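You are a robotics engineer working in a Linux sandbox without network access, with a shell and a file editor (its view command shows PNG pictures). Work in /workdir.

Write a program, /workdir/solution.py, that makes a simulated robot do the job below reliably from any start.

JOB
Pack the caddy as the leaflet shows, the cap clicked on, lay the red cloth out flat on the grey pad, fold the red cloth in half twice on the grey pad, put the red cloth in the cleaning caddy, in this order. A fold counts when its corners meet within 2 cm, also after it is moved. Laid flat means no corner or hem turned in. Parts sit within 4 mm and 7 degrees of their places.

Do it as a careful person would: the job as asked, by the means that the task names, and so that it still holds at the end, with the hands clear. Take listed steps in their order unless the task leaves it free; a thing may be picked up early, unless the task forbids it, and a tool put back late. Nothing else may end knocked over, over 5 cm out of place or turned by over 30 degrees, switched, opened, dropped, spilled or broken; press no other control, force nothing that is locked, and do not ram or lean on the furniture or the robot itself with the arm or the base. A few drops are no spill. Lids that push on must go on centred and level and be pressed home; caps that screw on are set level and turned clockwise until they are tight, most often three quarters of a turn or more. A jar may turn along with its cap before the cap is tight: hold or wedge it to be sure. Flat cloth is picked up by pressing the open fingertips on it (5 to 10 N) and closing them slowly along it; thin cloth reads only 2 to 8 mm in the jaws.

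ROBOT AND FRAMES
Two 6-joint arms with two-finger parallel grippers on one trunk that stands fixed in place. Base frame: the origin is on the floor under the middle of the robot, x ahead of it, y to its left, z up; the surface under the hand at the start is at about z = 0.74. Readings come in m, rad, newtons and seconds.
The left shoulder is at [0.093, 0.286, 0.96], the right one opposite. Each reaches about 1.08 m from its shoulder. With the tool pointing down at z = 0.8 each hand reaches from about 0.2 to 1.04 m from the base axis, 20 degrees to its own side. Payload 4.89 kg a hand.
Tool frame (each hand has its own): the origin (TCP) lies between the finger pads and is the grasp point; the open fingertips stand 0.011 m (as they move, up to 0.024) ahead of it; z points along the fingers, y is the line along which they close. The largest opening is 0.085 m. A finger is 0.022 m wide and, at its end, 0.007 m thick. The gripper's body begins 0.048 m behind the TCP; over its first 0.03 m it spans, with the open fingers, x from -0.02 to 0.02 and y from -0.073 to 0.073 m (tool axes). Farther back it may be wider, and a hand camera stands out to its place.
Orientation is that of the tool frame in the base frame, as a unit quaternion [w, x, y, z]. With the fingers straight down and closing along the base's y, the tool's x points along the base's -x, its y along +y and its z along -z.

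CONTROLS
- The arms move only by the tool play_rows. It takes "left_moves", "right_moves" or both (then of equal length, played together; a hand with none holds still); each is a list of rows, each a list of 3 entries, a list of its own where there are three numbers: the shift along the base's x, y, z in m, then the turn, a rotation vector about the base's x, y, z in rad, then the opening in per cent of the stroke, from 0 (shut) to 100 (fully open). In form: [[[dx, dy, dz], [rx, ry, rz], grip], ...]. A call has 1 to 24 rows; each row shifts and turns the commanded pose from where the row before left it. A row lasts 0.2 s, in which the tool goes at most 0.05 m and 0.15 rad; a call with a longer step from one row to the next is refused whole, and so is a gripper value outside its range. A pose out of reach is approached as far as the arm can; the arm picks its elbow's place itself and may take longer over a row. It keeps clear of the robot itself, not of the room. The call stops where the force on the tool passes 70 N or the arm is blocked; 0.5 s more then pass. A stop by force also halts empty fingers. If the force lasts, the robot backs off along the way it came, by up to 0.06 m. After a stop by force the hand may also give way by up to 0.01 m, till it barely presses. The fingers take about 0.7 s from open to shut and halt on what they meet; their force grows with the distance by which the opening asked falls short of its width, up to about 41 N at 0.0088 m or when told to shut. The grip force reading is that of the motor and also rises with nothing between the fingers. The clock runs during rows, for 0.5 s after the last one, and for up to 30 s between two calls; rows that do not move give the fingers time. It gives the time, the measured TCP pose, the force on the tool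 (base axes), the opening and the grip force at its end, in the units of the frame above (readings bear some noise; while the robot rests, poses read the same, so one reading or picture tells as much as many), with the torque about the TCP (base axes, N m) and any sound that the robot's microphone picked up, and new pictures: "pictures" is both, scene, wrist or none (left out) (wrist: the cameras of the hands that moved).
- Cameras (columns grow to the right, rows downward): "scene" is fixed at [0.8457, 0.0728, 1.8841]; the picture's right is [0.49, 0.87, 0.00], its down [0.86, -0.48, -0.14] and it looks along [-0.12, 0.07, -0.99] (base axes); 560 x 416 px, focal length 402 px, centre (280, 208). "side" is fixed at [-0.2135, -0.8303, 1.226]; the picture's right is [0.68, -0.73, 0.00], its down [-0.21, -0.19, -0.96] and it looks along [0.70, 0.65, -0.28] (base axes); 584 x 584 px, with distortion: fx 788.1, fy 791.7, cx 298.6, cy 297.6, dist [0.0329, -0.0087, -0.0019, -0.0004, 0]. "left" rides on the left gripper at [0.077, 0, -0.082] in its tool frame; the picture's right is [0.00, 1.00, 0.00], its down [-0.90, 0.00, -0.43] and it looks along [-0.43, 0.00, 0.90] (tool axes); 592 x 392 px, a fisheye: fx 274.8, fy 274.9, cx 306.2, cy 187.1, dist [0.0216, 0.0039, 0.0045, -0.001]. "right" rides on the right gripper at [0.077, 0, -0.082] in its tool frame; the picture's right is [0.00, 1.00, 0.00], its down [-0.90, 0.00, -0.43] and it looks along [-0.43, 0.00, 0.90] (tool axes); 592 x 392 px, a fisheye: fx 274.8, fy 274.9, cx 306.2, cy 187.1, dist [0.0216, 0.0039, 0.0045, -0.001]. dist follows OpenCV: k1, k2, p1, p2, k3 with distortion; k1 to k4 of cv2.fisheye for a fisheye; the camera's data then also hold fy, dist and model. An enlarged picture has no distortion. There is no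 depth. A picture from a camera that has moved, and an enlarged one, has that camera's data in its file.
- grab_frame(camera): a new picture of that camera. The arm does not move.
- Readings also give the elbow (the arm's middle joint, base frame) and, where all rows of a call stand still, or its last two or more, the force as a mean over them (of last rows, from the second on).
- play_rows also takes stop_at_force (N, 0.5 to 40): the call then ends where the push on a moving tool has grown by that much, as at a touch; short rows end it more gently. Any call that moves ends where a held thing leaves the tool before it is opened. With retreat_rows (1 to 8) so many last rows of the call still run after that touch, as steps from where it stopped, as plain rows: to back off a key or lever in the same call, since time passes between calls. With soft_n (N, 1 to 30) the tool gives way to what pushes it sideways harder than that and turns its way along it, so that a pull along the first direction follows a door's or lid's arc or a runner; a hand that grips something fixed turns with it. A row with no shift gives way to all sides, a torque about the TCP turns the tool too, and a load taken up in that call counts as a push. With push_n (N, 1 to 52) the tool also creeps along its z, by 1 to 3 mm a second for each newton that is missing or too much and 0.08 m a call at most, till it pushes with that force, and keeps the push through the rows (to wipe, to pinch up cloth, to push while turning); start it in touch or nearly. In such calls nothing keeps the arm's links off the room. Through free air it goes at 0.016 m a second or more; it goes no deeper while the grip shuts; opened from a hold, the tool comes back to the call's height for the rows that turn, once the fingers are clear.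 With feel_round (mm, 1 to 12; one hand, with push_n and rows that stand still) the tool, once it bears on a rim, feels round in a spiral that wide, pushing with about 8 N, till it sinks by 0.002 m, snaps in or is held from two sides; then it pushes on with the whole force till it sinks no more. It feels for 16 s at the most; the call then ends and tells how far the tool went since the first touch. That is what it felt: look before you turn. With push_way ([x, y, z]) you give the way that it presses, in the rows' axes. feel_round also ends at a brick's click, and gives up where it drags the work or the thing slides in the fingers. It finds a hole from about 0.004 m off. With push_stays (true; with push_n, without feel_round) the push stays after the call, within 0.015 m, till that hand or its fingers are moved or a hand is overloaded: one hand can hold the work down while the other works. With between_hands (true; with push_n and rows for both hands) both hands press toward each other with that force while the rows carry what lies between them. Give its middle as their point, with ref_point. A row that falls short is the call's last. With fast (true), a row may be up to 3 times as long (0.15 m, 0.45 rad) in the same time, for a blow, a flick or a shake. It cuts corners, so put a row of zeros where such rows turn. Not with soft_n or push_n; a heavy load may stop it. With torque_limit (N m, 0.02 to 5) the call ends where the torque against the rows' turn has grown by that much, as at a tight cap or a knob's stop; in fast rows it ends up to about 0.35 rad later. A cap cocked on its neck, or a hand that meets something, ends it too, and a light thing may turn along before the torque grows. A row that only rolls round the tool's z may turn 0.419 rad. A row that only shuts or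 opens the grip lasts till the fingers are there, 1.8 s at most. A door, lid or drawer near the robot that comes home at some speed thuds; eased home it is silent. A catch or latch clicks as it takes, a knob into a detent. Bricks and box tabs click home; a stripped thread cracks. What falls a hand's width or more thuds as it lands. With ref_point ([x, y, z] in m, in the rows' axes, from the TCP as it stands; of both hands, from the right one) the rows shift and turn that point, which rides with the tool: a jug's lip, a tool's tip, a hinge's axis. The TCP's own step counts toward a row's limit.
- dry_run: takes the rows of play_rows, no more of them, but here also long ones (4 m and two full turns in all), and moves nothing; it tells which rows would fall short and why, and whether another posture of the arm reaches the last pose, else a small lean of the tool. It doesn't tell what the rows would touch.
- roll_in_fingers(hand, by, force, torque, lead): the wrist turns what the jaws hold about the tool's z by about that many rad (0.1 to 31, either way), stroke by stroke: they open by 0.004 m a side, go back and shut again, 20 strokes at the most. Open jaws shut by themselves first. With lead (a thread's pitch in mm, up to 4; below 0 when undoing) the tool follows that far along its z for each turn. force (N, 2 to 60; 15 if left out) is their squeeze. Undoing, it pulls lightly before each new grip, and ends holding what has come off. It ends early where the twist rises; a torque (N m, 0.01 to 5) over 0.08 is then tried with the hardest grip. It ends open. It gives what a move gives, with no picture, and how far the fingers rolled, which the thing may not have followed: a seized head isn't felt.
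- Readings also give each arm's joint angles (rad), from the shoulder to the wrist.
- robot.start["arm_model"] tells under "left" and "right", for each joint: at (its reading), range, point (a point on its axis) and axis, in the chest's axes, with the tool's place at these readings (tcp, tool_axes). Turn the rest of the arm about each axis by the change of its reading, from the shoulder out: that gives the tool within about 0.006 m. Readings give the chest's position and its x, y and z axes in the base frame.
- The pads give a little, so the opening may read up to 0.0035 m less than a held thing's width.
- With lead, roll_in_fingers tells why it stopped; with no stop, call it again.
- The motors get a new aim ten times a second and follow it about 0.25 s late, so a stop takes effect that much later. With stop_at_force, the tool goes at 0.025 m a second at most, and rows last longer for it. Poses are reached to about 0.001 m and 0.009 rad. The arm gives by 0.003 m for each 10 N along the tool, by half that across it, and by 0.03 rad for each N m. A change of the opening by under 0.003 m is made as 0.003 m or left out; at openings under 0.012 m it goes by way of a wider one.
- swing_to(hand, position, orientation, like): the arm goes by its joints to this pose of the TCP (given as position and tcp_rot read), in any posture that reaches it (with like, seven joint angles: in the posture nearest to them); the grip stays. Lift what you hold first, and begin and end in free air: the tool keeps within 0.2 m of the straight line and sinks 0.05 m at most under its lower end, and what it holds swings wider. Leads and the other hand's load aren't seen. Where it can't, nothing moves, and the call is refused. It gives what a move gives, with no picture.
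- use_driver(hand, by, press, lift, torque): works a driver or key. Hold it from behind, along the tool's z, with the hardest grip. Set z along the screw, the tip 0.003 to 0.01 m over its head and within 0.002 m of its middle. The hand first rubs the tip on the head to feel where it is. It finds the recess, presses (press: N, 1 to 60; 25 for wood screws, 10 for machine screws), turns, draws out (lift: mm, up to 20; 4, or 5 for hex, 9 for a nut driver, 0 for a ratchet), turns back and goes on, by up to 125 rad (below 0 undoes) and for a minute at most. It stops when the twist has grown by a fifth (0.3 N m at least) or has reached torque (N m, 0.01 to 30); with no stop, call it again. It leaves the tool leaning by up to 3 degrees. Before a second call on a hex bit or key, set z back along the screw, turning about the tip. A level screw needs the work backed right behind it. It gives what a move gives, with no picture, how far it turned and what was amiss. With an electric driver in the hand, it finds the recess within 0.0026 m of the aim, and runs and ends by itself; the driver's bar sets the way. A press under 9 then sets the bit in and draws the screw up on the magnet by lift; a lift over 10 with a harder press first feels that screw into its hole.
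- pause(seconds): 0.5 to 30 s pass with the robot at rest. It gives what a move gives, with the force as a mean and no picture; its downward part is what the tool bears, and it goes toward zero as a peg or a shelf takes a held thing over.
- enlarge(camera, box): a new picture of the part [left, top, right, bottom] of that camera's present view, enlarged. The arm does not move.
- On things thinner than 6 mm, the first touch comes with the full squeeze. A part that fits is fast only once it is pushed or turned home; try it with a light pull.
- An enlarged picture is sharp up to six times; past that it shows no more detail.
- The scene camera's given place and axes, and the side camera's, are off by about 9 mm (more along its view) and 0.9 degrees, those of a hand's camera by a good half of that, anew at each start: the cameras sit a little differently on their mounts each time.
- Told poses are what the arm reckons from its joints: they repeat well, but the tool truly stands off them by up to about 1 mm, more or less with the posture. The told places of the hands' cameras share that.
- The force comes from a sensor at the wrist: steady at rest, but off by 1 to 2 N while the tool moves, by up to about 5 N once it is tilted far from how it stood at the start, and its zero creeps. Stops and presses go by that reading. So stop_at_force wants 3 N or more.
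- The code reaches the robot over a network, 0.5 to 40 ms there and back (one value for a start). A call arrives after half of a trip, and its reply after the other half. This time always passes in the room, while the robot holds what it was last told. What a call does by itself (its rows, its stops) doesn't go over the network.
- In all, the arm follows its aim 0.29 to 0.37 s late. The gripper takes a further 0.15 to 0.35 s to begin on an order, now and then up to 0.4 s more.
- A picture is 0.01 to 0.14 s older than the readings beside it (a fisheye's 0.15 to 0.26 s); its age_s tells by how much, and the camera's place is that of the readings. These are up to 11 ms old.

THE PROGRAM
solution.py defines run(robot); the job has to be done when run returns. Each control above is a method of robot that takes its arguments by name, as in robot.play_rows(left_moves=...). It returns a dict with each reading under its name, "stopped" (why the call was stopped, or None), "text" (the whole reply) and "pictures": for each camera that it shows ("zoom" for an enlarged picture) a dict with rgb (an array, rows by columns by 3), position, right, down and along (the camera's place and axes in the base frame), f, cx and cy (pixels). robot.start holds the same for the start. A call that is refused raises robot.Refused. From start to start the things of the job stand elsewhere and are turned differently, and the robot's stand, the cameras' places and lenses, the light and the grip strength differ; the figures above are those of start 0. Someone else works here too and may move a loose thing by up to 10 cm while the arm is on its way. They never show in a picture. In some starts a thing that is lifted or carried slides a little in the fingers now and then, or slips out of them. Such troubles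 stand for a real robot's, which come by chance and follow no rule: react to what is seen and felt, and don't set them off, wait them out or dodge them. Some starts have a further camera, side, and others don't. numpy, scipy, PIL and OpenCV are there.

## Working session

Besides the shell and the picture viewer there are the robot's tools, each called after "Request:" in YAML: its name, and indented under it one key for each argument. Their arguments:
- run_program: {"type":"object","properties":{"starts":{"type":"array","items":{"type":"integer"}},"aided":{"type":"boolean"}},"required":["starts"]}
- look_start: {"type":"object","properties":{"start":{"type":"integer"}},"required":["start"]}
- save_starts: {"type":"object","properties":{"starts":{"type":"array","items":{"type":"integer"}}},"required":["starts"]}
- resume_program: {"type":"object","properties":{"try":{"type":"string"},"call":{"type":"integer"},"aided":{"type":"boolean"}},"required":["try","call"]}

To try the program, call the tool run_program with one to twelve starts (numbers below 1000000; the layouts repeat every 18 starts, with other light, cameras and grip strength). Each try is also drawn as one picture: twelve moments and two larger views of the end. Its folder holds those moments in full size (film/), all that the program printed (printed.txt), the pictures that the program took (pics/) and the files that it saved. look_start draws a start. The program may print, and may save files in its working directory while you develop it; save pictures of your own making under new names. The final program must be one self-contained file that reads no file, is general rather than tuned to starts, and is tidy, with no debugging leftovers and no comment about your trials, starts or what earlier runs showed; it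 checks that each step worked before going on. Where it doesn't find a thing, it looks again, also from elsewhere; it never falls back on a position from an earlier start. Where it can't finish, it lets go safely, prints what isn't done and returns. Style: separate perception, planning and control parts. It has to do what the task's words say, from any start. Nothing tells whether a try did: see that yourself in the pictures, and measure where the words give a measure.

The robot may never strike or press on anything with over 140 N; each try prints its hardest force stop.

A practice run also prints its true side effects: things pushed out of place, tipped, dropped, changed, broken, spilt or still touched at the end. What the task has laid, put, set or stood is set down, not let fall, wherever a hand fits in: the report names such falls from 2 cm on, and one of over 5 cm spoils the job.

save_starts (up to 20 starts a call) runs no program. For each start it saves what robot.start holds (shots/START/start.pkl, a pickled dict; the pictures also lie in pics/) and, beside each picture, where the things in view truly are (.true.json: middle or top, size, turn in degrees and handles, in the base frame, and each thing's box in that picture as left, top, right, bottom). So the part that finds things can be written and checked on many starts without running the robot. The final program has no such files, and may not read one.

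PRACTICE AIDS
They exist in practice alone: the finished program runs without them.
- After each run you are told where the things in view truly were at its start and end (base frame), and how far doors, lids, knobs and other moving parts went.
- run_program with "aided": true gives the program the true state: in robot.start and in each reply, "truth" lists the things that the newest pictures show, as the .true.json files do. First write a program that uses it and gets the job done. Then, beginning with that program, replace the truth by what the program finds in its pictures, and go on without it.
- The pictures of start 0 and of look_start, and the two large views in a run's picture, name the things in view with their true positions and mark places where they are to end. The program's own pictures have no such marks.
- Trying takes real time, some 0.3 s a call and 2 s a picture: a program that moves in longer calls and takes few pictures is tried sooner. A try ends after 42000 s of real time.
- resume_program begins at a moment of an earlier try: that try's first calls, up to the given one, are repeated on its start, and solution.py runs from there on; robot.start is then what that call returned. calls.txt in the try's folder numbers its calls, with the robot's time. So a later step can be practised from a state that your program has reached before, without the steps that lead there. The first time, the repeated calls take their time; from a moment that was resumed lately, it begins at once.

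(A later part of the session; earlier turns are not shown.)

```bash
cd /workdir/runs; for n in 36 39 40 41 42 43 44 46 47 48 51 53; do echo "=== $n"; grep -h "CHECKPOINT\|TROUBLE\|FOLD\|STOWED\|jut\|corners off\|GIVING\|Error" 047_start$n/log.txt | cut -c1-170; done
```

```text
=== 36
CHECKPOINT begin t 78.7 pics 12 real 108
TROUBLE stopped in row 4 (left hand): the held thing left the tool; the commanded pose is now the measured one
CHECKPOINT bottle t 153.8 pics 29 real 238
CHECKPOINT cap t 224.0 pics 42 real 353
CHECKPOINT eraser t 323.0 pics 53 real 508
TROUBLE stopped in row 23 (right hand): the held thing left the tool; the commanded pose is now the measured one
GIVING UP the dusting brush does not get into its place
=== 39
CHECKPOINT begin t 75.7 pics 12 real 105
TROUBLE stopped in row 11 (left hand): the held thing left the tool; the commanded pose is now the measured one
CHECKPOINT bottle t 205.2 pics 35 real 313
CHECKPOINT cap t 274.8 pics 48 real 433
CHECKPOINT eraser t 350.1 pics 59 real 546
CHECKPOINT brush t 394.5 pics 69 real 625
TROUBLE the fingers did not catch the cloth
CHECKPOINT flat t 610.4 pics 86 real 1774
FOLD 1 pairs 01 6 12 294 23 8 30 292 02 299 13 286
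CHECKPOINT fold1 t 664.8 pics 87 real 2032
FOLD 2 pairs 01 7 12 12 23 8 30 7 02 6 13 7
CHECKPOINT fold2 t 701.8 pics 92 real 2225
  corners off 0.00021965283231989668
  jut 0.017831645028161425
STOWED pairs 01 10 12 16 23 4 30 10 02 10 13 14
CHECKPOINT stowed t 769.3 pics 100 real 2545
=== 40
CHECKPOINT begin t 79.0 pics 12 real 120
CHECKPOINT bottle t 128.7 pics 23 real 199
CHECKPOINT cap t 199.6 pics 36 real 319
CHECKPOINT eraser t 275.8 pics 47 real 456
CHECKPOINT brush t 321.0 pics 57 real 525
TROUBLE stopped in row 2 (left hand): the force on the tool passed its limit at 84 N (the readings are from after the stop); the commanded pose is now the measured one
CHECKPOINT flat t 838.1 pics 95 real 3379
FOLD 1 pairs 01 12 12 290 23 23 30 296 02 302 13 285
CHECKPOINT fold1 t 890.6 pics 96 real 3659
TROUBLE afresh the fold is not neat: its outline is ragged
CHECKPOINT flat t 1282.1 pics 125 real 5539
FOLD 1 pairs 01 13 12 289 23 9 30 293 02 300 13 282
CHECKPOINT fold1 t 1336.0 pics 126 real 5984
FOLD 2 pairs 01 12 12 12 23 8 30 11 02 6 13 7
CHECKPOINT fold2 t 1373.7 pics 131 real 6308
  corners off 0.002176193877204277
  jut 0.01922984077307921
TROUBLE afresh the robot refused a move: row 1 steps farther than a row can; nothing moved
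    if time.time() - T0 > LIMIT[0]: raise RuntimeError('time limit')
RuntimeError: time limit
=== 41
CHECKPOINT begin t 69.6 pics 11 real 111
CHECKPOINT bottle t 147.0 pics 26 real 262
CHECKPOINT cap t 212.2 pics 39 real 364
CHECKPOINT eraser t 289.0 pics 50 real 481
CHECKPOINT brush t 335.6 pics 60 real 560
CHECKPOINT flat t 486.5 pics 74 real 1315
FOLD 1 pairs 01 8 12 293 23 19 30 292 02 301 13 284
CHECKPOINT fold1 t 539.8 pics 75 real 1562
TROUBLE afresh the fold is not neat: its outline is ragged
CHECKPOINT flat t 766.3 pics 93 real 2837
FOLD 1 pairs 01 3 12 291 23 4 30 291 02 294 13 289
CHECKPOINT fold1 t 821.3 pics 94 real 3146
FOLD 2 pairs 01 2 12 6 23 3 30 7 02 5 13 7
CHECKPOINT fold2 t 857.1 pics 99 real 3355
  corners off 0.0019238023379180265
  jut 0.012815231289553447
  jut 0.017448770901661553
STOWED pairs 01 3 12 7 23 7 30 13 02 9 13 12
CHECKPOINT stowed t 943.6 pics 110 real 3666
=== 42
CHECKPOINT begin t 74.0 pics 11 real 105
CHECKPOINT bottle t 157.5 pics 24 real 255
CHECKPOINT cap t 249.8 pics 39 real 406
CHECKPOINT eraser t 330.4 pics 50 real 524
CHECKPOINT brush t 404.6 pics 62 real 664
CHECKPOINT flat t 616.6 pics 80 real 1636
FOLD 1 pairs 01 296 12 7 23 294 30 3 02 296 13 294
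CHECKPOINT fold1 t 670.2 pics 81 real 1879
FOLD 2 pairs 01 7 12 8 23 5 30 4 02 9 13 6
CHECKPOINT fold2 t 708.7 pics 86 real 2144
  corners off 0.010661114482448253
  jut 0.021890114108744196
STOWED pairs 01 18 12 5 23 18 30 2 02 18 13 18
CHECKPOINT stowed t 785.4 pics 94 real 2529
TROUBLE afresh the cloth does not lie inside the tray
CHECKPOINT flat t 1441.2 pics 141 real 6697
FOLD 1 pairs 01 293 12 8 23 284 30 19 02 299 13 278
CHECKPOINT fold1 t 1500.4 pics 142 real 6992
FOLD 2 pairs 01 18 12 5 23 20 30 23 02 13 13 21
CHECKPOINT fold2 t 1543.6 pics 147 real 7347
  corners off 0.013337360415206294
  jut 0.021293044614418055
    if time.time() - T0 > LIMIT[0]: raise RuntimeError('time limit')
RuntimeError: time limit
=== 43
CHECKPOINT begin t 77.5 pics 12 real 117
CHECKPOINT bottle t 128.9 pics 21 real 197
TROUBLE no hand can take the mister cap where it is
CHECKPOINT cap t 231.7 pics 45 real 403
CHECKPOINT eraser t 314.4 pics 56 real 526
CHECKPOINT brush t 360.5 pics 66 real 622
CHECKPOINT flat t 570.2 pics 84 real 1631
FOLD 1 pairs 01 294 12 8 23 292 30 6 02 298 13 288
CHECKPOINT fold1 t 620.2 pics 85 real 1859
FOLD 2 pairs 01 6 12 8 23 12 30 7 02 9 13 4
CHECKPOINT fold2 t 658.3 pics 90 real 2077
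  corners off 0.0033907793551245418
  jut -0.033918483504430386
  jut -0.013188037000707808
  jut -0.010491202572220582
TROUBLE afresh the folded cloth does not come to the table's edge
CHECKPOINT flat t 1298.7 pics 150 real 5018
FOLD 1 pairs 01 23 12 281 23 5 30 296 02 300 13 277
CHECKPOINT fold1 t 1348.6 pics 151 real 5543
FOLD 2 pairs 01 23 12 30 23 11 30 5 02 12 13 20
CHECKPOINT fold2 t 1388.3 pics 156 real 5935
  corners off 0.011788175881905201
  jut 0.02089140870251749
STOWED pairs 01 19 12 29 23 9 30 25 02 17 13 34
CHECKPOINT stowed t 1448.5 pics 164 real 6363
=== 44
CHECKPOINT begin t 76.9 pics 12 real 124
TROUBLE stopped in row 9 (right hand): the held thing left the tool; the commanded pose is now the measured one
TROUBLE stopped in row 4 (right hand): the held thing left the tool; the commanded pose is now the measured one
GIVING UP the mister bottle does not get into its place
=== 46
CHECKPOINT begin t 74.3 pics 12 real 103
TROUBLE stopped in row 20 (left hand): the held thing left the tool; the commanded pose is now the measured one
TROUBLE the mister bottle is not where it was seen
TROUBLE the mister bottle is not where it was seen
TROUBLE no free way for the hand
TROUBLE no free way for the hand
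TROUBLE no free way for the hand
TROUBLE the fingers met something on their way to the mister bottle
TROUBLE stopped in row 9 (right hand): the held thing left the tool; the commanded pose is now the measured one
CHECKPOINT bottle t 327.7 pics 101 real 546
TROUBLE the fingers do not hold the mister cap
CHECKPOINT cap t 422.7 pics 125 real 715
TROUBLE the fingers do not hold the felt eraser
TROUBLE stopped in row 6 (left hand): the held thing left the tool; the commanded pose is now the measured one
CHECKPOINT eraser t 557.1 pics 148 real 952
CHECKPOINT brush t 601.0 pics 158 real 1055
CHECKPOINT flat t 808.1 pics 176 real 2026
FOLD 1 pairs 01 22 12 293 23 10 30 292 02 301 13 284
CHECKPOINT fold1 t 859.2 pics 177 real 2286
FOLD 2 pairs 01 8 12 20 23 10 30 9 02 12 13 15
CHECKPOINT fold2 t 897.3 pics 182 real 2564
  corners off 0.0019780144021493934
  jut 0.02002330086346546
TROUBLE afresh the robot refused a move: row 1 steps farther than a row can; nothing moved
CHECKPOINT flat t 1329.7 pics 216 real 4753
FOLD 1 pairs 01 5 12 296 23 9 30 292 02 301 13 288
CHECKPOINT fold1 t 1385.8 pics 217 real 5303
FOLD 2 pairs 01 5 12 11 23 8 30 9 02 7 13 7
CHECKPOINT fold2 t 1424.5 pics 222 real 5690
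  corners off 0.000769687957676291
  jut 0.022374643895722718
TROUBLE afresh the robot refused a move: row 1 steps farther than a row can; nothing moved
    if time.time() - T0 > LIMIT[0]: raise RuntimeError('time limit')
RuntimeError: time limit
=== 47
CHECKPOINT begin t 75.5 pics 12 real 112
CHECKPOINT bottle t 126.6 pics 21 real 232
CHECKPOINT cap t 195.1 pics 34 real 382
CHECKPOINT eraser t 269.9 pics 45 real 494
CHECKPOINT brush t 315.5 pics 55 real 567
CHECKPOINT flat t 826.5 pics 95 real 3106
FOLD 1 pairs 01 294 12 9 23 292 30 13 02 300 13 286
CHECKPOINT fold1 t 877.5 pics 96 real 3365
FOLD 2 pairs 01 11 12 8 23 7 30 10 02 3 13 8
CHECKPOINT fold2 t 913.3 pics 101 real 3581
  corners off 0.002704817756106973
  jut -0.02385464980214741
  jut -0.020972493660514624
  jut -0.019448528634386675
TROUBLE afresh the folded cloth does not come to the table's edge
    if time.time() - T0 > LIMIT[0]: raise RuntimeError('time limit')
RuntimeError: time limit
=== 48
CHECKPOINT begin t 76.7 pics 12 real 113
CHECKPOINT bottle t 154.1 pics 26 real 234
CHECKPOINT cap t 224.3 pics 41 real 376
CHECKPOINT eraser t 302.3 pics 52 real 494
CHECKPOINT brush t 349.6 pics 62 real 568
CHECKPOINT flat t 1201.6 pics 136 real 4414
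FOLD 1 pairs 01 294 12 11 23 279 30 23 02 295 13 279
CHECKPOINT fold1 t 1254.6 pics 137 real 4679
FOLD 2 pairs 01 19 12 9 23 11 30 12 02 10 13 14
CHECKPOINT fold2 t 1291.8 pics 142 real 4912
  corners off 0.004071331121660287
  jut 0.021509255265811572
STOWED pairs 01 20 12 6 23 18 30 17 02 17 13 15
CHECKPOINT stowed t 1363.1 pics 150 real 5518
TROUBLE afresh the cloth does not lie inside the tray
    if time.time() - T0 > LIMIT[0]: raise RuntimeError('time limit')
RuntimeError: time limit
=== 51
CHECKPOINT begin t 76.0 pics 12 real 118
CHECKPOINT bottle t 122.1 pics 23 real 197
CHECKPOINT cap t 194.5 pics 38 real 320
CHECKPOINT eraser t 271.8 pics 49 real 442
CHECKPOINT brush t 318.1 pics 59 real 511
CHECKPOINT flat t 698.1 pics 88 real 2575
FOLD 1 pairs 01 19 12 292 23 4 30 292 02 294 13 290
CHECKPOINT fold1 t 754.0 pics 89 real 2914
FOLD 2 pairs 01 21 12 27 23 4 30 3 02 6 13 24
CHECKPOINT fold2 t 800.4 pics 94 real 3210
  corners off 0.0008871057748979267
  jut 0.0059065091253391044
  jut 0.009030743538701397
  jut 0.011292290103970731
TROUBLE afresh the folded cloth does not come to the table's edge
    if time.time() - T0 > LIMIT[0]: raise RuntimeError('time limit')
RuntimeError: time limit
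=== 53
CHECKPOINT begin t 74.9 pics 12 real 130
CHECKPOINT bottle t 150.2 pics 24 real 255
CHECKPOINT cap t 245.5 pics 39 real 432
CHECKPOINT eraser t 324.1 pics 50 real 548
CHECKPOINT brush t 368.8 pics 60 real 626
CHECKPOINT flat t 583.7 pics 78 real 1646
FOLD 1 pairs 01 293 12 4 23 294 30 2 02 296 13 291
CHECKPOINT fold1 t 641.8 pics 79 real 1936
FOLD 2 pairs 01 4 12 4 23 7 30 2 02 6 13 5
CHECKPOINT fold2 t 679.5 pics 84 real 2151
  corners off 0.001694976620112229
  jut 0.02263802658179881
STOWED pairs 01 11 12 4 23 12 30 6 02 10 13 11
CHECKPOINT stowed t 741.5 pics 92 real 2430
```

```bash
cd /workdir/runs; sed -n '/CHECKPOINT begin/,$p' 047_start44/log.txt | cut -c1-210 | head -120
```

```text
CHECKPOINT begin t 76.9 pics 12 real 124
    t80.5 14  r [ 0.4486 -0.4999  1.049 ] gap 0.0 gf 27 F [ 0.7  0.4 -0.7]  
  spot mister bottle scene 0.82 [0.9845 0.2376 0.8029]
  spot felt eraser scene 0.86 [0.8924 0.1903 0.7824]
  spot dusting brush scene 0.86 [0.6441 0.2905 0.7479]
  spot mister cap scene 0.86 [0.9134 0.3079 0.7559]
overview caddy err [ 0.7 -2.   0.6] yaw -0.1/-90.0 heap (array([0.7474, 0.2217, 0.7699]), array([0.1185, 0.0575, 0.03  ])) 
    mister bottle err [ 2.5 -0.4 -0.1] tilt 0.0/0 
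    felt eraser err [ 1.4 -1.7  0.4] tilt 0.0/0 
    dusting brush err [ 1.1  3.5 -0.1] tilt 90.0/90 
    mister cap err [ 1.4 -1.1 -0.1] tilt 0.0/0
mister bottle left [0.9845 0.2376 0.8029] [ 0.721  -0.0162  0.8069] 2.4 0.042 0.019
    t89.8 19  l [0.9673 0.2686 0.9082] gap 62.3 gf 0 F [ 1.9 -1.2 -2.7]  
  check mister bottle 0.93 err [ 0.2 -0.6 -0.1] tilt 0.0/0
  joint 2 err [ 1.1 -0.9 -0.1] tilt 0.0/0
    t91.9 1  l [0.9668 0.2693 0.878 ] gap 62.3 gf 0 F [ 2.3 -1.2 -2.5]  
  check mister bottle 0.91 err [-0.1 -0.6 -0.1] tilt 0.0/0
  joint 3 err [ 0.3 -0.8 -0.1] tilt 0.0/0
    t94.0 1  l [0.967  0.2646 0.8691] gap 62.3 gf 0 F [ 2.2 -0.8 -2.5]  
    t97.3 13 {'stop_at_force': 8.0} l [0.9813 0.239  0.8177] gap 62.3 gf 0 F [ 2.2 -1.2 -2.3]  
    t99.5 1  l [0.9813 0.2391 0.8179] gap 40.1 gf 30 F [ 1.8 -0.8 -1.9]  
  held mister bottle err [ 0.3 -0.8 -0.1] tilt 0.2/0
    t101.0 4  l [0.9815 0.2389 0.8618] gap 40.1 gf 31 F [ 2.3 -0.8 -4.2]  
    t105.1 16  l [ 0.7227 -0.0156  0.8676] gap 40.1 gf 31 F [0.1 0.6 0. ]  
    t108.0 11 {'stop_at_force': 4.0} l [ 0.7229 -0.0147  0.8269] gap 40.1 gf 31 F [-0.3  0.6  0.1]  
    t109.5 8 {'stop_at_force': 3.0} l [ 0.7226 -0.0155  0.824 ] gap 40.1 gf 31 F [-0.4  0.9  1.8] STOP stopped in row 5 (left hand): the force on the tool changed by as much as was asked; the commanded pose now
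    t110.8 1  l [ 0.7226 -0.0156  0.824 ] gap 61.9 gf 0 F [-0.5  0.4  1.2]  
    t112.3 4  l [0.7525 0.0024 0.8845] gap 61.9 gf 0 F [0.  0.5 0.3]  
mister bottle right [ 0.721  -0.0162  0.8069] [ 0.8758 -0.2792  0.8116] 2.3 0.042 0.019
    t118.3 17  l [0.4504 0.5003 1.0499] gap 61.9 gf 0 F [ 0.4  0.  -0.2]  
    t122.2 16  r [ 0.7524 -0.0343  0.9125] gap 61.9 gf 0 F [-0.2  1.  -0.8]  
  check mister bottle 0.91 err [ 1.1 -1.1 -0.1] tilt 0.0/0
  joint 1 err [ 1.1 -1.1 -0.1] tilt 0.0/0
    t124.3 1  r [ 0.7525 -0.0343  0.8818] gap 61.9 gf 0 F [-0.2  1.6 -0.4]  
  check mister bottle 0.92 err [ 0.9 -1.1 -0.1] tilt 0.0/0
  joint 2 err [ 1.  -1.1 -0.1] tilt 0.0/0
    t126.4 1  r [ 0.7483 -0.0316  0.8734] gap 61.9 gf 0 F [-0.3  0.8 -0.8]  
    t129.7 13 {'stop_at_force': 8.0} r [ 0.7223 -0.0174  0.8216] gap 61.9 gf 0 F [-0.2  0.8 -0.4]  
    t131.9 1  r [ 0.7224 -0.0172  0.821 ] gap 40.1 gf 34 F [ 0.3  1.  -1.1]  
  held mister bottle err [ 0.8 -1.3 -0.1] tilt 0.3/0
    t133.4 4  r [ 0.722  -0.0171  0.8661] gap 40.1 gf 34 F [-0.6  1.1 -2.8]  
    t136.0 10  r [ 0.876  -0.274   0.9087] gap 34.0 gf 0 F [ 0.6  1.3 -1.6] STOP stopped in row 9 (right hand): the held thing left the tool; the commanded pose is now the measured one ['heard: thud']
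TROUBLE stopped in row 9 (right hand): the held thing left the tool; the commanded pose is now the measured one
    t137.5 1  r [ 0.876  -0.2737  0.9089] gap 48.8 gf 0 F [ 0.2  1.7 -0.8]  
    t139.1 4  r [ 0.8736 -0.3069  0.9692] gap 48.8 gf 0 F [ 0.5  1.3 -1.7]  
    t142.4 13  r [ 0.449  -0.5001  1.0503] gap 48.8 gf 0 F [ 0.7  0.  -0.6]  
  spot mister bottle scene 0.86 [ 1.0043 -0.0952  0.7609]
  spot felt eraser scene 0.86 [0.8924 0.1904 0.7824]
  spot dusting brush scene 0.86 [0.6441 0.2905 0.7479]
  spot mister cap scene 0.86 [0.9134 0.3081 0.7559]
overview caddy err [ 0.7 -2.2  0.6] yaw -0.1/-90.0 heap (array([0.7553, 0.2189, 0.7699]), array([0.1115, 0.0615, 0.03  ])) 
    mister bottle err [ 1.3 -2.2 -0.1] tilt 90.0/90 
    felt eraser err [ 1.4 -1.6  0.4] tilt 0.0/0 
    dusting brush err [ 1.1  3.5 -0.1] tilt 90.0/90 
    mister cap err [ 1.4 -0.9 -0.1] tilt 0.0/0
  RAKE right [ 1.0067 -0.0902  0.7921] [-0.8815 -0.4723  0.    ]
    t149.7 19  r [ 1.0059 -0.0892  0.8525] gap 0.0 gf 30 F [ 1.2  0.4 -0.4]  
    t151.8 4 {'stop_at_force': 4.0} r [ 1.0072 -0.0907  0.8179] gap 0.0 gf 29 F [1.5 0.7 0.2]  
    t154.0 15 {'stop_at_force': 4.0} r [ 1.0077 -0.0904  0.8068] gap 0.0 gf 30 F [1.4 1.  2. ] STOP stopped in row 9 (right hand): the force on the tool changed by as much as was asked; the commanded pose now l
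    t157.4 13 {'stop_at_force': 12.0} r [ 0.9635 -0.114   0.8068] gap 0.0 gf 30 F [ 2.4  0.8 -0.1]  
    t158.5 2  r [ 0.9627 -0.114   0.8663] gap 0.0 gf 30 F [ 1.4  0.2 -0.3]  
    t162.8 18  r [ 0.45   -0.4991  1.0498] gap 0.0 gf 30 F [ 0.6  0.8 -0.3]  
  spot mister bottle scene 0.87 [ 0.9983 -0.0989  0.7609]
  spot felt eraser scene 0.86 [0.8924 0.1904 0.7824]
  spot dusting brush scene 0.84 [0.6442 0.2906 0.7479]
  spot mister cap scene 0.88 [0.9134 0.3081 0.7559]
overview caddy err [ 0.7 -2.2  0.6] yaw -0.1/-90.0 heap (array([0.7553, 0.2189, 0.7699]), array([0.1115, 0.0615, 0.03  ])) 
    mister bottle err [ 1.3 -1.9 -0.1] tilt 90.0/90 
    felt eraser err [ 1.4 -1.6  0.4] tilt 0.0/0 
    dusting brush err [ 1.2  3.6 -0.1] tilt 90.0/90 
    mister cap err [ 1.4 -0.9 -0.1] tilt 0.0/0
  RAKE right [ 1.0012 -0.0948  0.7921] [-0.8919 -0.4522  0.    ]
    t170.5 19  r [ 1.0015 -0.0942  0.8531] gap 0.0 gf 30 F [0.4 0.6 0. ]  
    t172.6 4 {'stop_at_force': 4.0} r [ 1.0012 -0.0949  0.8164] gap 0.0 gf 30 F [1.2 0.4 0.6]  
    t174.9 15 {'stop_at_force': 4.0} r [ 1.0013 -0.0949  0.8072] gap 0.0 gf 30 F [1.5 0.7 1.3] STOP stopped in row 9 (right hand): the force on the tool changed by as much as was asked; the commanded pose now l
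    t178.3 13 {'stop_at_force': 12.0} r [ 0.9564 -0.1172  0.807 ] gap 0.0 gf 30 F [1.5 1.1 0.2]  
    t179.4 2  r [ 0.9568 -0.1176  0.8668] gap 0.0 gf 30 F [ 1.1  0.9 -0.2]  
    t183.7 18  r [ 0.4489 -0.4986  1.0503] gap 0.0 gf 29 F [ 1.2  1.2 -0.9]  
  spot mister bottle scene 0.87 [ 0.9946 -0.1011  0.7609]
  spot felt eraser scene 0.86 [0.8935 0.1922 0.7824]
  spot dusting brush scene 0.84 [0.644  0.2906 0.7479]
  spot mister cap scene 0.88 [0.9134 0.3081 0.7559]
overview caddy err [ 0.7 -2.2  0.6] yaw -0.1/-90.0 heap (array([0.7488, 0.2197, 0.7699]), array([0.1171, 0.0569, 0.03  ])) 
    mister bottle err [ 1.6 -2.1 -0.1] tilt 90.0/90 
    felt eraser err [2.5 0.2 0.4] tilt 0.0/0 
    dusting brush err [ 1.   3.6 -0.1] tilt 90.0/90 
    mister cap err [ 1.4 -0.9 -0.1] tilt 0.0/0
  RAKE right [ 0.998  -0.0979  0.7921] [-0.898  -0.4399  0.    ]
    t192.1 19  r [ 0.9984 -0.0983  0.8528] gap 0.0 gf 30 F [ 1.7  0.7 -0.7]  
    t195.2 4 {'stop_at_force': 4.0} r [ 0.9982 -0.0981  0.8173] gap 0.0 gf 30 F [ 0.8  0.9 -0.1]  
    t197.5 15 {'stop_at_force': 4.0} r [ 0.9977 -0.0974  0.8069] gap 0.0 gf 29 F [1.2 1.4 1.8] STOP stopped in row 9 (right hand): the force on the tool changed by as much as was asked; the commanded pose now l
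    t200.8 13 {'stop_at_force': 12.0} r [ 0.9523 -0.1198  0.8067] gap 0.0 gf 30 F [ 1.3  1.1 -0.6]  
    t201.9 2  r [ 0.952  -0.1197  0.8664] gap 0.0 gf 29 F [ 1.3  0.6 -0.3]  
    t206.3 18  r [ 0.4503 -0.4993  1.0504] gap 0.0 gf 30 F [0.9 1.2 0.5]  
  spot mister bottle scene 0.84 [ 0.9983 -0.1006  0.7609]
  spot felt eraser scene 0.86 [0.8936 0.1921 0.7824]
  spot dusting brush scene 0.85 [0.6441 0.2906 0.7479]
  spot mister cap scene 0.87 [0.9135 0.308  0.7559]
overview caddy err [ 0.7 -2.2  0.6] yaw -0.1/-90.0 heap (array([0.7494, 0.2211, 0.7699]), array([0.118 , 0.0567, 0.03  ])) 
    mister bottle err [ 1.3 -1.6 -0.1] tilt 90.0/90 
    felt eraser err [2.6 0.1 0.4] tilt 0.0/0 
    dusting brush err [ 1.1  3.6 -0.1] tilt 90.0/90 
    mister cap err [ 1.5 -1.  -0.1] tilt 0.0/0
  RAKE right [ 1.0019 -0.0982  0.7921] [-0.9776 -0.2105  0.    ]
    t214.2 19  r [ 1.0011 -0.0982  0.8524] gap 0.0 gf 30 F [1.1 0.7 0.1]  
    t216.3 4 {'stop_at_force': 4.0} r [ 1.0017 -0.0985  0.8171] gap 0.0 gf 30 F [0.7 0.4 0.4]  
    t218.8 15 {'stop_at_force': 4.0} r [ 1.0019 -0.098   0.8067] gap 0.0 gf 30 F [1.2 0.3 1.1] STOP stopped in row 10 (right hand): the force on the tool changed by as much as was asked; the commanded pose now 
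    t222.1 13 {'stop_at_force': 12.0} r [ 0.9523 -0.109   0.8068] gap 0.0 gf 30 F [ 2.1  0.9 -0.1]  
    t223.2 2  r [ 0.9526 -0.109   0.8668] gap 0.0 gf 30 F [ 1.6  0.7 -0.3]  
    t227.6 18  r [ 0.45   -0.499   1.0502] gap 0.0 gf 30 F [ 0.7  0.  -0.1]  
  spot mister bottle scene 0.79 [ 0.9898 -0.102   0.7609]
  spot felt eraser scene 0.86 [0.8924 0.1902 0.7824]
  spot dusting brush scene 0.83 [0.6441 0.2906 0.7479]
  spot mister cap scene 0.87 [0.9135 0.308  0.7559]
overview caddy err [ 0.7 -2.2  0.6] yaw -0.1/-90.0 heap (array([0.7474, 0.2217, 0.7699]), array([0.1185, 0.0575, 0.03  ])) 
    mister bottle err [ 1.8 -2.  -0.1] tilt 90.0/90 
    felt eraser err [ 1.4 -1.8  0.4] tilt 0.0/0 
    dusting brush err [ 1.1  3.6 -0.1] tilt 90.0/90 
    mister cap err [ 1.5 -1.  -0.1] tilt 0.0/0
  RAKE right [ 0.9936 -0.1001  0.7921] [-0.9811 -0.1936  0.    ]
```

```bash
cd /workdir/runs; sed -n '/CHECKPOINT begin/,$p' 047_start44/log.txt | sed -n '120,$p' | grep -v "spot \|err .* tilt .*/[0-9]* $\|^overview" | cut -c1-190 | awk 'NR>30' | grep -v "^    t" | head -70; cat /workdir/dev/src/57_grasps.py
```

```text
    mister cap err [ 1.4 -0.9 -0.1] tilt 0.0/0
  RAKE right [ 0.993  -0.0921  0.7921] [-1.      0.0084  0.    ]
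    mister cap err [ 1.4 -1.  -0.1] tilt 0.0/0
  RAKE right [ 0.9833 -0.0915  0.7921] [-0.9998  0.0174  0.    ]
    mister cap err [ 1.5 -0.9 -0.1] tilt 0.0/0
  RAKE right [ 0.9846 -0.0916  0.7934] [-0.9998  0.0193  0.    ]
    mister cap err [ 1.4 -0.9 -0.1] tilt 0.0/0
  RAKE right [ 0.9808 -0.0919  0.7934] [-0.9997  0.0226  0.    ]
    mister cap err [ 1.4 -0.9 -0.1] tilt 0.0/0
mister bottle right [ 0.9487 -0.0891  0.7649] [ 0.8759 -0.2794  0.8116] 3.6 0.042 0.013
  check mister bottle 0.89 err [ 0.7 -1.1 -0.1] tilt 90.0/90
  joint 2 err [ 0.7 -1.5 -0.1] tilt 90.0/90
  check mister bottle 0.85 err [ 0.5 -1.  -0.1] tilt 90.0/90
  joint 3 err [ 0.6 -1.3 -0.1] tilt 90.0/90
  held mister bottle err [ 0.3 -1.3 -0.1] tilt 90.0/90
TROUBLE stopped in row 4 (right hand): the held thing left the tool; the commanded pose is now the measured one
    mister cap err [ 1.4 -1.  -0.1] tilt 0.0/0
mister bottle right [ 0.9495 -0.0889  0.7649] [ 0.8759 -0.2794  0.8116] 3.6 0.042 0.013
  check mister bottle 0.88 err [ 1.1 -1.  -0.1] tilt 90.0/90
  joint 2 err [ 1.2 -1.4 -0.1] tilt 90.0/90
  check mister bottle 0.84 err [ 1.4 -0.6 -0.1] tilt 90.0/90
  joint 3 err [ 1.3 -1.1 -0.1] tilt 90.0/90
  held mister bottle err [ 1.6 -1.1 -0.1] tilt 89.9/90
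  caddy 1.0 err [ 0.1 -0.8  0.3] yaw -0.1/-90.0
  lowered False 26.2
  down 0.9
  caddy 0.84 err [ 0.3 -1.2  0.7] yaw -0.0/-90.0
  seated mister bottle [np.float64(0.79), np.float64(0.77), np.float64(0.21)] [ 0.6024  0.1806 -0.7343] 0.005 err [ 1.9 -1.1  0. ] tilt 0.3/0
GIVING UP the mister bottle does not get into its place
# ======================================================================================
# Planning: grasps, and the moves that take a part to its seat
# ======================================================================================

STAND_OFF, RAKE = 0.07, 0.05
CAMERA_AXIS = unit([-0.43, 0.0, 0.9])


def backed_off(tool, distance):
    return tool.shifted(-distance * tool.R[:, 2])


class Grasp:
    """Where the tool is in a part's frame; depth is how far the fingertips pass the grip point."""

    def __init__(self, tool, width, squeeze, depth):
        self.tool, self.width, self.depth = tool, width, depth
        self.opening, self.closing = min(width + 0.02, STROKE), width - squeeze
        side, tip = width / 2 + 0.007, finger_reach(width)
        self.fingertips = np.array(brick((-0.011, 0.011), (-side, side), (tip,)))

    @classmethod
    def all_of(cls, part):
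        grasps, shape = [], Boxes(part.boxes(Pose(np.zeros(3))))
        for point, axis, width, squeeze in part.grips:
            for angle, depth in itertools.product(np.radians(np.arange(0, 360, 10)),
                                                  (0.019, 0.013, 0.008, 0.003, -0.001)):
                along = turn(angle * np.array(axis)) @ -UP
                tool = Pose(np.array(point) - along * (finger_reach(width) - depth),
                            np.column_stack([np.cross(axis, along), axis, along]))
                grasp = cls(tool, width, squeeze, depth)
                if shape.gap(placed_balls(tool, grasp.opening)) > 0.003:
                    grasps.append(grasp)
        return grasps


class Transfer:
    """One hand takes a part from one pose to another; each is the twin that the grasp refers to."""

    def __init__(self, hand, grasp, source, target, cost):
        self.hand, self.grasp, self.source, self.target, self.cost = hand, grasp, source, target, cost


class PartPlanner:
    """Finds the hands and grasps that take one part to its seat, by way of the pad if need be."""

    def __init__(self, part, arms, room):
        self.part, self.arms, self.room = part, arms, room
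        self.grasps = Grasp.all_of(part)

    def cost(self, arm, grasp, tool, hard, soft):
        """How awkward it is to hold the part with the tool at this pose; None where it cannot be."""
        if tool.R[2, 2] > -0.3 or abs(tool.R[2, 1]) > (0.14 if self.part.round else 0.35) or not arm.reaches(tool):
            return None
        spare, roll, _ = arm.posture(tool)
        if abs(roll) > arm.roll_limit - 0.25:
            return None
        tips = tool.apply(grasp.fingertips)
        ground = (tips[:, 2] - self.room.level_at(tips)).min()
        if ground < 0.0015 or not (arm.reaches(backed_off(tool, STAND_OFF), 0.008)
                                   and arm.reaches(tool.raised(0.072), 0.006)):
            return None
        balls = arm.balls(tool, grasp.opening)
        body = balls[(balls[:, :3] - tool.p) @ tool.R[:, 2] < -0.02]
        swept = np.vstack([balls, placed_balls(backed_off(tool, 0.035), grasp.opening),
                           placed_balls(backed_off(tool, STAND_OFF), grasp.opening)])
        free = min(hard.gap(swept), (body[:, 2] - body[:, 3]).min() - self.room.pad.p[2])
        if free < 0.003:
            return None
        slant = math.acos(-tool.R[2] @ CAMERA_AXIS)
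        return (0.5 * math.acos(-tool.R[2, 2]) ** 2 + 0.25 * slant ** 2 + 0.03 * roll ** 2
                + 60 * max(0.02 - free, 0) + 30 * max(0.035 - spare, 0)
                + 10 * np.clip(0.01 - soft.gap(swept), 0, 0.04)
                + 30 * (0.019 - grasp.depth) + 60 * max(0.004 - ground, 0) + 3 * abs(tool.R[2, 1]))

    def holds(self, pose):
        """For each hand and grasp that can hold the part at this pose: the cost and the best twin."""
        hard = Boxes(self.room.boxes(without=self.part, cloth=False))
        soft = Boxes([self.room.heap] if self.room.heap else [])
        options = {}
        for hand, arm in self.arms.items():
            if np.linalg.norm(pose.p - arm.base) > 1.16:
                continue
            for twin in (Pose(pose.p, pose.R @ t) for t in self.part.twins):
                for grasp in self.grasps:
                    cost = self.cost(arm, grasp, twin @ grasp.tool, hard, soft)
                    if cost is not None and cost < options.get((hand, grasp), (np.inf,))[0]:
                        options[hand, grasp] = (cost, twin)
        return options

    def relay_point(self):
        """A free place on the pad that both hands reach."""
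        boxes = Boxes(self.room.boxes(without=self.part))
        points = self.room.pad.apply(brick(np.arange(-0.06, 0.11, 0.02), np.arange(-0.1, 0.11, 0.02), (0,)))
        farthest = np.max([np.linalg.norm(points - arm.base, axis=1) for arm in self.arms.values()], axis=0)
        return points[np.argmin(farthest - 3 * np.minimum(boxes.distances(points + 0.02 * UP), 0.11))]

    def first_transfer(self, pose):
        """The first move of the cheapest sequence from this pose to the seat; None if there is none."""
        places = [pose, self.room.seat(self.part)]
        options = [self.holds(p) for p in places]
        if not options[0]:
            return None
        point = self.relay_point()
        for number, rest in enumerate([None] + self.part.rests[:2]):
            if rest is not None:
                alike = self.part.round and rest[2, 2] > 0.9
                stops = [self.part.resting(turn(UP * yaw) @ rest, point, point[2])
                         for yaw in ([0.0] if alike else np.radians(np.arange(0, 360, 30)))]
                options += [self.holds(stop) for stop in stops]
            transfer, total = self.cheapest(options)
            if transfer and (number or total < 4.5):
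                return transfer
        return None

    @staticmethod
    def cheapest(options):
        """Shortest way from the first place to the second: its first move, and its cost."""
        def link(a, b):
            key = min(a.keys() & b.keys(), key=lambda k: a[k][0] + b[k][0], default=None)
            return key and Transfer(*key, a[key][1], b[key][1], 2.0 + a[key][0] + b[key][0])

        queue, done, order = [(0.0, 0, 0, None)], set(), itertools.count(1)
        while queue:
            total, _, place, first = heapq.heappop(queue)
            if place == 1:
                return first, total
            if place not in done:
                done.add(place)
                for other in set(range(len(options))) - done:
                    move = link(options[place], options[other])
                    if move:
                        heapq.heappush(queue, (total + move.cost, next(order), other, first or move))
        return None, np.inf

    def raking(self, pose):
        """A hand, and the poses between which its shut fingertips draw the part out of a tight place."""
        part, room = self.part, self.room
        hard, balls = Boxes(room.boxes(without=part, cloth=False)), part.balls_at(pose)
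        middle = np.linalg.norm((balls[:, :3] - pose.p)[:, :2], axis=1) < 0.016
        top, home = (balls[middle, 2] + balls[middle, 3]).max(), bearing(room.pad.p - pose.p)
        rolls = part.round and abs(pose.R[2, 2]) < 0.5

        def awkward(way):
            free = hard.gap(part.balls_at(pose.shifted(RAKE * way)))
            return abs(wrap(bearing(way) - home)) + 2 * rolls * abs(way @ pose.R[:, 2]) - 40 * min(free, 0.025)

        ways = sorted(map(heading, home + np.arange(-2.0, 2.1, 0.25)), key=awkward)
        for way, lean, hand in itertools.product(ways[:8], np.arange(0.0, 1.1, 0.15), HANDS):
            point, arm = at_height(pose.p, top - 0.004), self.arms[hand]
            if rolls:
                across = way - (way @ pose.R[:, 2]) * pose.R[:, 2]
                point += -0.35 * part.size[0] * across - 0.2 * part.size[0] * UP
            R = tool_axes(arm.outward(point), lean)
            tool = Pose(point - finger_reach(0.0) * R[:, 2], R)
            stages = [tool.raised(0.06), tool, tool.shifted(RAKE * way)]
            if all(arm.reaches(q, 0.006) and hard.gap(arm.balls(q, 0.0)) > 0.0 for q in stages):
                return hand, tool, way
        raise Trouble("no hand can take the %s where it is" % part.name)

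    def resting_place(self, hand, grasp):
        """Where on the pad this hand can set the part down, as it holds it."""
        point, options = self.relay_point(), []
        hard = Boxes(self.room.boxes(without=self.part, cloth=False))
        for (number, rest), twin, yaw in itertools.product(
                enumerate(self.part.rests), self.part.twins, np.radians(np.arange(0, 360, 30))):
            pose = self.part.resting(turn(UP * yaw) @ rest @ twin, point, point[2] + 0.002)
            cost = self.cost(self.arms[hand], grasp, pose @ grasp.tool, hard, Boxes([]))
            if cost is not None:
                options.append((cost + number, pose.raised(-0.002)))
        if not options:
            raise Trouble("there is no place to set the %s down" % self.part.name)
        return min(options, key=lambda option: option[0])[1]
```

View /workdir/runs/047_start44/film.png

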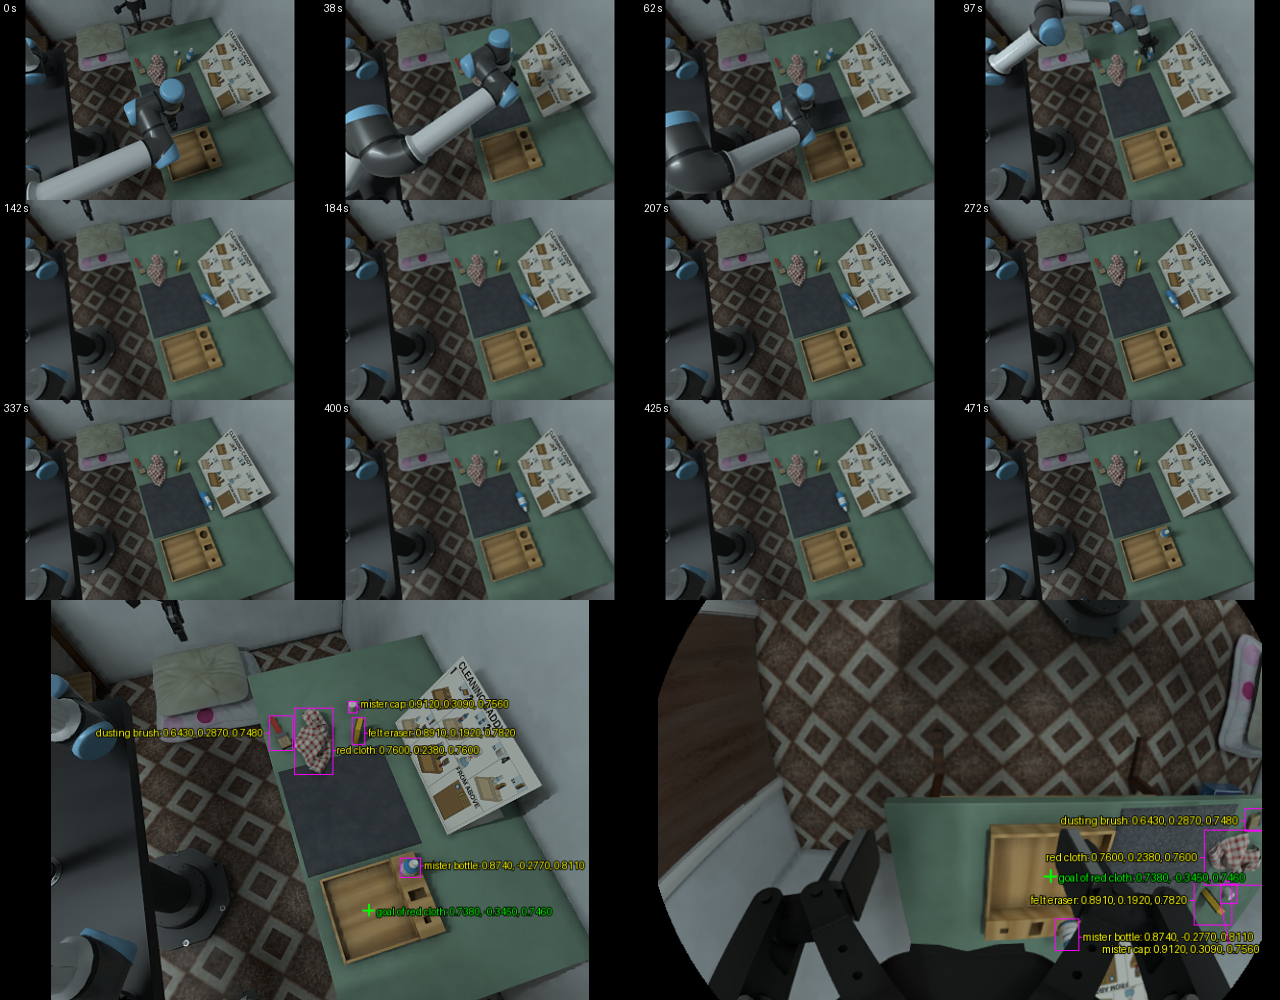

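```bash
cd /workdir/runs; sed -n '/CHECKPOINT eraser/,$p' 047_start36/log.txt | cut -c1-200 | head -90
```

```text
CHECKPOINT eraser t 323.0 pics 53 real 508
    t326.2 12  r [ 0.4499 -0.5003  1.0498] gap 85.3 gf 0 F [0.1 0.4 0.2]  
  spot dusting brush scene 0.75 [0.6502 0.3501 0.748 ]
  spot dusting brush scene 0.75 [0.6502 0.3501 0.748 ]
overview caddy err [-0.  -0.1 -0.7] yaw -0.6/-91.0 heap (array([0.781 , 0.2483, 0.77  ]), array([0.1151, 0.0491, 0.03  ])) 
    dusting brush err [0.2 4.1 0. ] tilt 90.0/90
dusting brush right [0.6502 0.3501 0.748 ] [ 0.8732 -0.3723  0.8148] 4.6 0.038 -0.001
    t335.2 22  r [0.6756 0.2734 0.9092] gap 58.3 gf 0 F [-1.5  3.6 -0.4]  
  check dusting brush 0.83 err [-0.4  2.   0. ] tilt 90.0/90
  joint 2 err [0.  2.7 0. ] tilt 90.0/90
    t338.4 3  r [0.675  0.2742 0.8196] gap 58.3 gf 0 F [-1.3  3.5 -0.5]  
  check dusting brush 0.77 err [0.4 2.2 0. ] tilt 90.0/90
  joint 3 err [0.1 2.4 0. ] tilt 90.0/90
    t340.3 1  r [0.673  0.2781 0.8111] gap 58.3 gf 0 F [-1.4  3.4 -0.8]  
    t343.4 12 {'stop_at_force': 8.0} r [0.6613 0.3157 0.7656] gap 58.3 gf 0 F [-0.9  3.7  0. ]  
    t345.5 1  r [0.6613 0.3157 0.7658] gap 38.2 gf 20 F [-1.4  3.4 -0.7]  
  held dusting brush err [0.6 2.6 0. ] tilt 89.8/90
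  in hand dusting brush 0.78 [ 2.4  0.1 -0.7] [ 0.4 -5.1 -0.5] err [-0.8  3.   2.1] tilt 84.8/90
    t348.0 4  r [0.6614 0.3156 0.8106] gap 38.2 gf 20 F [-1.2  3.4 -1. ]  
    t353.4 24  r [ 0.8556 -0.3727  0.9585] gap 30.2 gf 0 F [ 1.6 -4.1  0.8] STOP stopped in row 23 (right hand): the held thing left the tool; the commanded pose is now the measured one ['heard: thud,
TROUBLE stopped in row 23 (right hand): the held thing left the tool; the commanded pose is now the measured one
    t354.4 1  r [ 0.8556 -0.3727  0.9584] gap 45.4 gf 0 F [ 1.5 -3.8  0.9]  
    t355.9 4  r [ 0.802  -0.3718  1.0034] gap 45.4 gf 0 F [ 1.1 -4.   0.7]  
    t358.6 10  r [ 0.4495 -0.4994  1.0506] gap 45.4 gf 0 F [ 0.5 -0.1  0.2]  
  spot dusting brush scene 0.7 [ 0.7929 -0.3739  0.754 ]
overview caddy err [-0.  -0.1 -0.6] yaw -0.6/-91.0 heap (array([0.7807, 0.2483, 0.77  ]), array([0.1152, 0.0488, 0.03  ])) 
    dusting brush err [  0.9  -5.9 -19. ] tilt 90.0/74
  RAKE right [ 0.7929 -0.3739  0.783 ] [-0.5077  0.8616  0.    ]
    t363.6 12  r [ 0.7929 -0.3734  0.8424] gap 0.0 gf 17 F [ 0.3  0.  -0.2]  
    t365.9 4 {'stop_at_force': 4.0} r [ 0.7934 -0.374   0.8107] gap 0.0 gf 17 F [0.5 0.6 0.5] STOP stopped in row 4 (right hand): the force on the tool changed by as much as was asked; the commanded p
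    t367.0 16 {'stop_at_force': 4.0} r [ 0.7934 -0.374   0.8106] gap 0.0 gf 17 F [0.2 0.8 0.7] STOP stopped in row 3 (right hand): the force on the tool changed by as much as was asked; the commanded 
    t370.2 13 {'stop_at_force': 12.0} r [ 0.7674 -0.3305  0.8102] gap 0.0 gf 17 F [ 0.3 -0.1  0. ]  
    t371.3 2  r [ 0.7672 -0.3307  0.871 ] gap 0.0 gf 16 F [ 0.7  0.3 -0.2]  
    t375.0 11  r [ 0.4511 -0.501   1.0496] gap 0.0 gf 17 F [ 0.4  0.6 -0.7]  
  spot dusting brush scene 0.7 [ 0.7925 -0.3742  0.754 ]
overview caddy err [ 0.  -0.2 -0.9] yaw -0.6/-91.0 heap (array([0.7807, 0.2483, 0.77  ]), array([0.1152, 0.0488, 0.03  ])) 
    dusting brush err [  0.5  -6.2 -19. ] tilt 90.0/74
  RAKE right [ 0.7925 -0.3742  0.783 ] [-0.5067  0.8621  0.    ]
    t380.9 12  r [ 0.7911 -0.3742  0.8439] gap 0.0 gf 17 F [ 0.3  0.4 -0.3]  
    t383.2 4 {'stop_at_force': 4.0} r [ 0.7924 -0.3742  0.8104] gap 0.0 gf 17 F [-0.2  0.5  0.5] STOP stopped in row 4 (right hand): the force on the tool changed by as much as was asked; the commande
    t384.4 16 {'stop_at_force': 4.0} r [ 0.7923 -0.3741  0.8103] gap 0.0 gf 17 F [-0.8  0.6  1.1] STOP stopped in row 3 (right hand): the force on the tool changed by as much as was asked; the command
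    t387.6 13 {'stop_at_force': 12.0} r [ 0.7677 -0.3315  0.8098] gap 0.0 gf 17 F [ 0.3  0.1 -0.2]  
    t389.5 2  r [ 0.7681 -0.3302  0.8693] gap 0.0 gf 17 F [ 0.3  0.4 -0.4]  
    t392.4 11  r [ 0.4501 -0.4997  1.0495] gap 0.0 gf 18 F [ 0.   0.4 -0.3]  
  spot dusting brush scene 0.69 [ 0.7929 -0.3736  0.754 ]
overview caddy err [-0.1 -0.1 -0.5] yaw -0.6/-91.0 heap (array([0.7807, 0.2483, 0.77  ]), array([0.1152, 0.0488, 0.03  ])) 
    dusting brush err [  0.9  -5.6 -19. ] tilt 90.0/74
  RAKE right [ 0.7929 -0.3736  0.783 ] [-0.5078  0.8615  0.    ]
    t397.7 12  r [ 0.7935 -0.373   0.8435] gap 0.0 gf 16 F [0.3 0.  0. ]  
    t400.1 4 {'stop_at_force': 4.0} r [ 0.7933 -0.374   0.8106] gap 0.0 gf 17 F [0.  0.3 0.6] STOP stopped in row 4 (right hand): the force on the tool changed by as much as was asked; the commanded p
    t401.1 16 {'stop_at_force': 4.0} r [ 0.7929 -0.3742  0.8105] gap 0.0 gf 17 F [0.1 0.8 1.2] STOP stopped in row 3 (right hand): the force on the tool changed by as much as was asked; the commanded 
    t404.4 13 {'stop_at_force': 12.0} r [ 0.7669 -0.3307  0.8104] gap 0.0 gf 17 F [ 0.7  0.1 -0.1]  
    t405.4 2  r [ 0.7665 -0.3309  0.8704] gap 0.0 gf 17 F [ 0.7 -0.3 -0.4]  
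    t408.3 11  r [ 0.4495 -0.5005  1.0489] gap 0.0 gf 17 F [ 0.4  0.5 -0.2]  
  spot dusting brush scene 0.69 [ 0.7929 -0.3735  0.754 ]
overview caddy err [ 0.  -0.2 -0.8] yaw -0.6/-91.0 heap (array([0.7788, 0.2478, 0.77  ]), array([0.1158, 0.0473, 0.03  ])) 
    dusting brush err [  0.9  -6.5 -19. ] tilt 90.0/74
  RAKE right [ 0.7929 -0.3735  0.783 ] [-0.5078  0.8615  0.    ]
    t414.1 12  r [ 0.7925 -0.3738  0.8441] gap 0.0 gf 17 F [ 0.3  0.2 -0.3]  
    t416.5 4 {'stop_at_force': 4.0} r [ 0.7929 -0.3739  0.8104] gap 0.0 gf 17 F [0.4 0.2 0.5] STOP stopped in row 4 (right hand): the force on the tool changed by as much as was asked; the commanded p
    t417.6 16 {'stop_at_force': 4.0} r [ 0.7928 -0.3739  0.8103] gap 0.0 gf 17 F [0.1 0.2 1. ] STOP stopped in row 3 (right hand): the force on the tool changed by as much as was asked; the commanded 
    t421.7 13 {'stop_at_force': 12.0} r [ 0.7673 -0.3312  0.8101] gap 0.0 gf 16 F [ 0.3  0.3 -0.3]  
    t422.7 2  r [ 0.7672 -0.3308  0.8692] gap 0.0 gf 16 F [ 0.8  0.  -0.6]  
    t425.7 11  r [ 0.4502 -0.5     1.0501] gap 0.0 gf 16 F [ 0.2  0.4 -0.4]  
  spot dusting brush scene 0.67 [ 0.7929 -0.3734  0.754 ]
overview caddy err [ 0.  -0.1 -0.7] yaw -0.6/-91.0 heap (array([0.781 , 0.2483, 0.77  ]), array([0.1151, 0.0491, 0.03  ])) 
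    dusting brush err [  0.9  -6.4 -19. ] tilt 90.0/74
  RAKE right [ 0.7929 -0.3734  0.783 ] [-0.5077  0.8615  0.    ]
    t430.9 12  r [ 0.793  -0.3737  0.844 ] gap 0.0 gf 17 F [0.5 0.2 0.1]  
    t433.2 4 {'stop_at_force': 4.0} r [ 0.7929 -0.3733  0.8102] gap 0.0 gf 17 F [-0.2  0.1  0. ] STOP stopped in row 4 (right hand): the force on the tool changed by as much as was asked; the commande
    t434.4 16 {'stop_at_force': 4.0} r [ 0.7928 -0.3733  0.8101] gap 0.0 gf 17 F [-0.2  0.2  0.6] STOP stopped in row 3 (right hand): the force on the tool changed by as much as was asked; the command
    t437.6 13 {'stop_at_force': 12.0} r [ 0.7665 -0.33    0.8097] gap 0.0 gf 17 F [ 0.4 -0.2 -0.7]  
    t438.6 2  r [ 0.7665 -0.3301  0.8704] gap 0.0 gf 17 F [ 0.3  0.2 -0.4]  
    t441.5 11  r [ 0.4494 -0.4998  1.0488] gap 0.0 gf 17 F [ 0.3  0.2 -0.3]  
  spot dusting brush scene 0.71 [ 0.7926 -0.3725  0.754 ]
overview caddy err [-0.  -0.2 -0.7] yaw -0.6/-91.0 heap (array([0.7802, 0.2482, 0.77  ]), array([0.1154, 0.0484, 0.03  ])) 
    dusting brush err [  1.6  -6.5 -19. ] tilt 90.0/74
  RAKE right [ 0.7926 -0.3725  0.783 ] [-0.5071  0.8619  0.    ]
    t446.7 12  r [ 0.7931 -0.3727  0.8428] gap 0.0 gf 17 F [0.3 0.3 0. ]  
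    t449.1 4 {'stop_at_force': 4.0} r [ 0.793  -0.3728  0.8101] gap 0.0 gf 17 F [0.1 0.  0.2] STOP stopped in row 4 (right hand): the force on the tool changed by as much as was asked; the commanded p
    t450.2 16 {'stop_at_force': 4.0} r [ 0.7929 -0.3728  0.8101] gap 0.0 gf 17 F [0.1 0.3 0.3] STOP stopped in row 3 (right hand): the force on the tool changed by as much as was asked; the commanded 
    t453.4 13 {'stop_at_force': 12.0} r [ 0.767  -0.3297  0.8098] gap 0.0 gf 17 F [ 0.9 -0.2  0. ]  
    t454.5 2  r [ 0.7666 -0.3296  0.8697] gap 0.0 gf 16 F [ 0.4  0.4 -0.5]  
    t457.5 11  r [ 0.4494 -0.5     1.0501] gap 0.0 gf 17 F [ 0.3  0.4 -0.2]  
  spot dusting brush scene 0.7 [ 0.7927 -0.3724  0.754 ]
overview caddy err [ 0.1 -0.2 -0.8] yaw -0.6/-91.0 heap (array([0.7795, 0.248 , 0.77  ]), array([0.1156, 0.0478, 0.03  ])) 
    dusting brush err [  1.7  -6.4 -19. ] tilt 90.0/74
  RAKE right [ 0.7927 -0.3724  0.783 ] [-0.5073  0.8618  0.    ]
    t462.6 12  r [ 0.7931 -0.3726  0.8432] gap 0.0 gf 17 F [-0.1  0.7 -0.1]  
    t464.8 4 {'stop_at_force': 4.0} r [ 0.7931 -0.373   0.8104] gap 0.0 gf 17 F [0.7 0.4 0.8] STOP stopped in row 4 (right hand): the force on the tool changed by as much as was asked; the commanded p
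```

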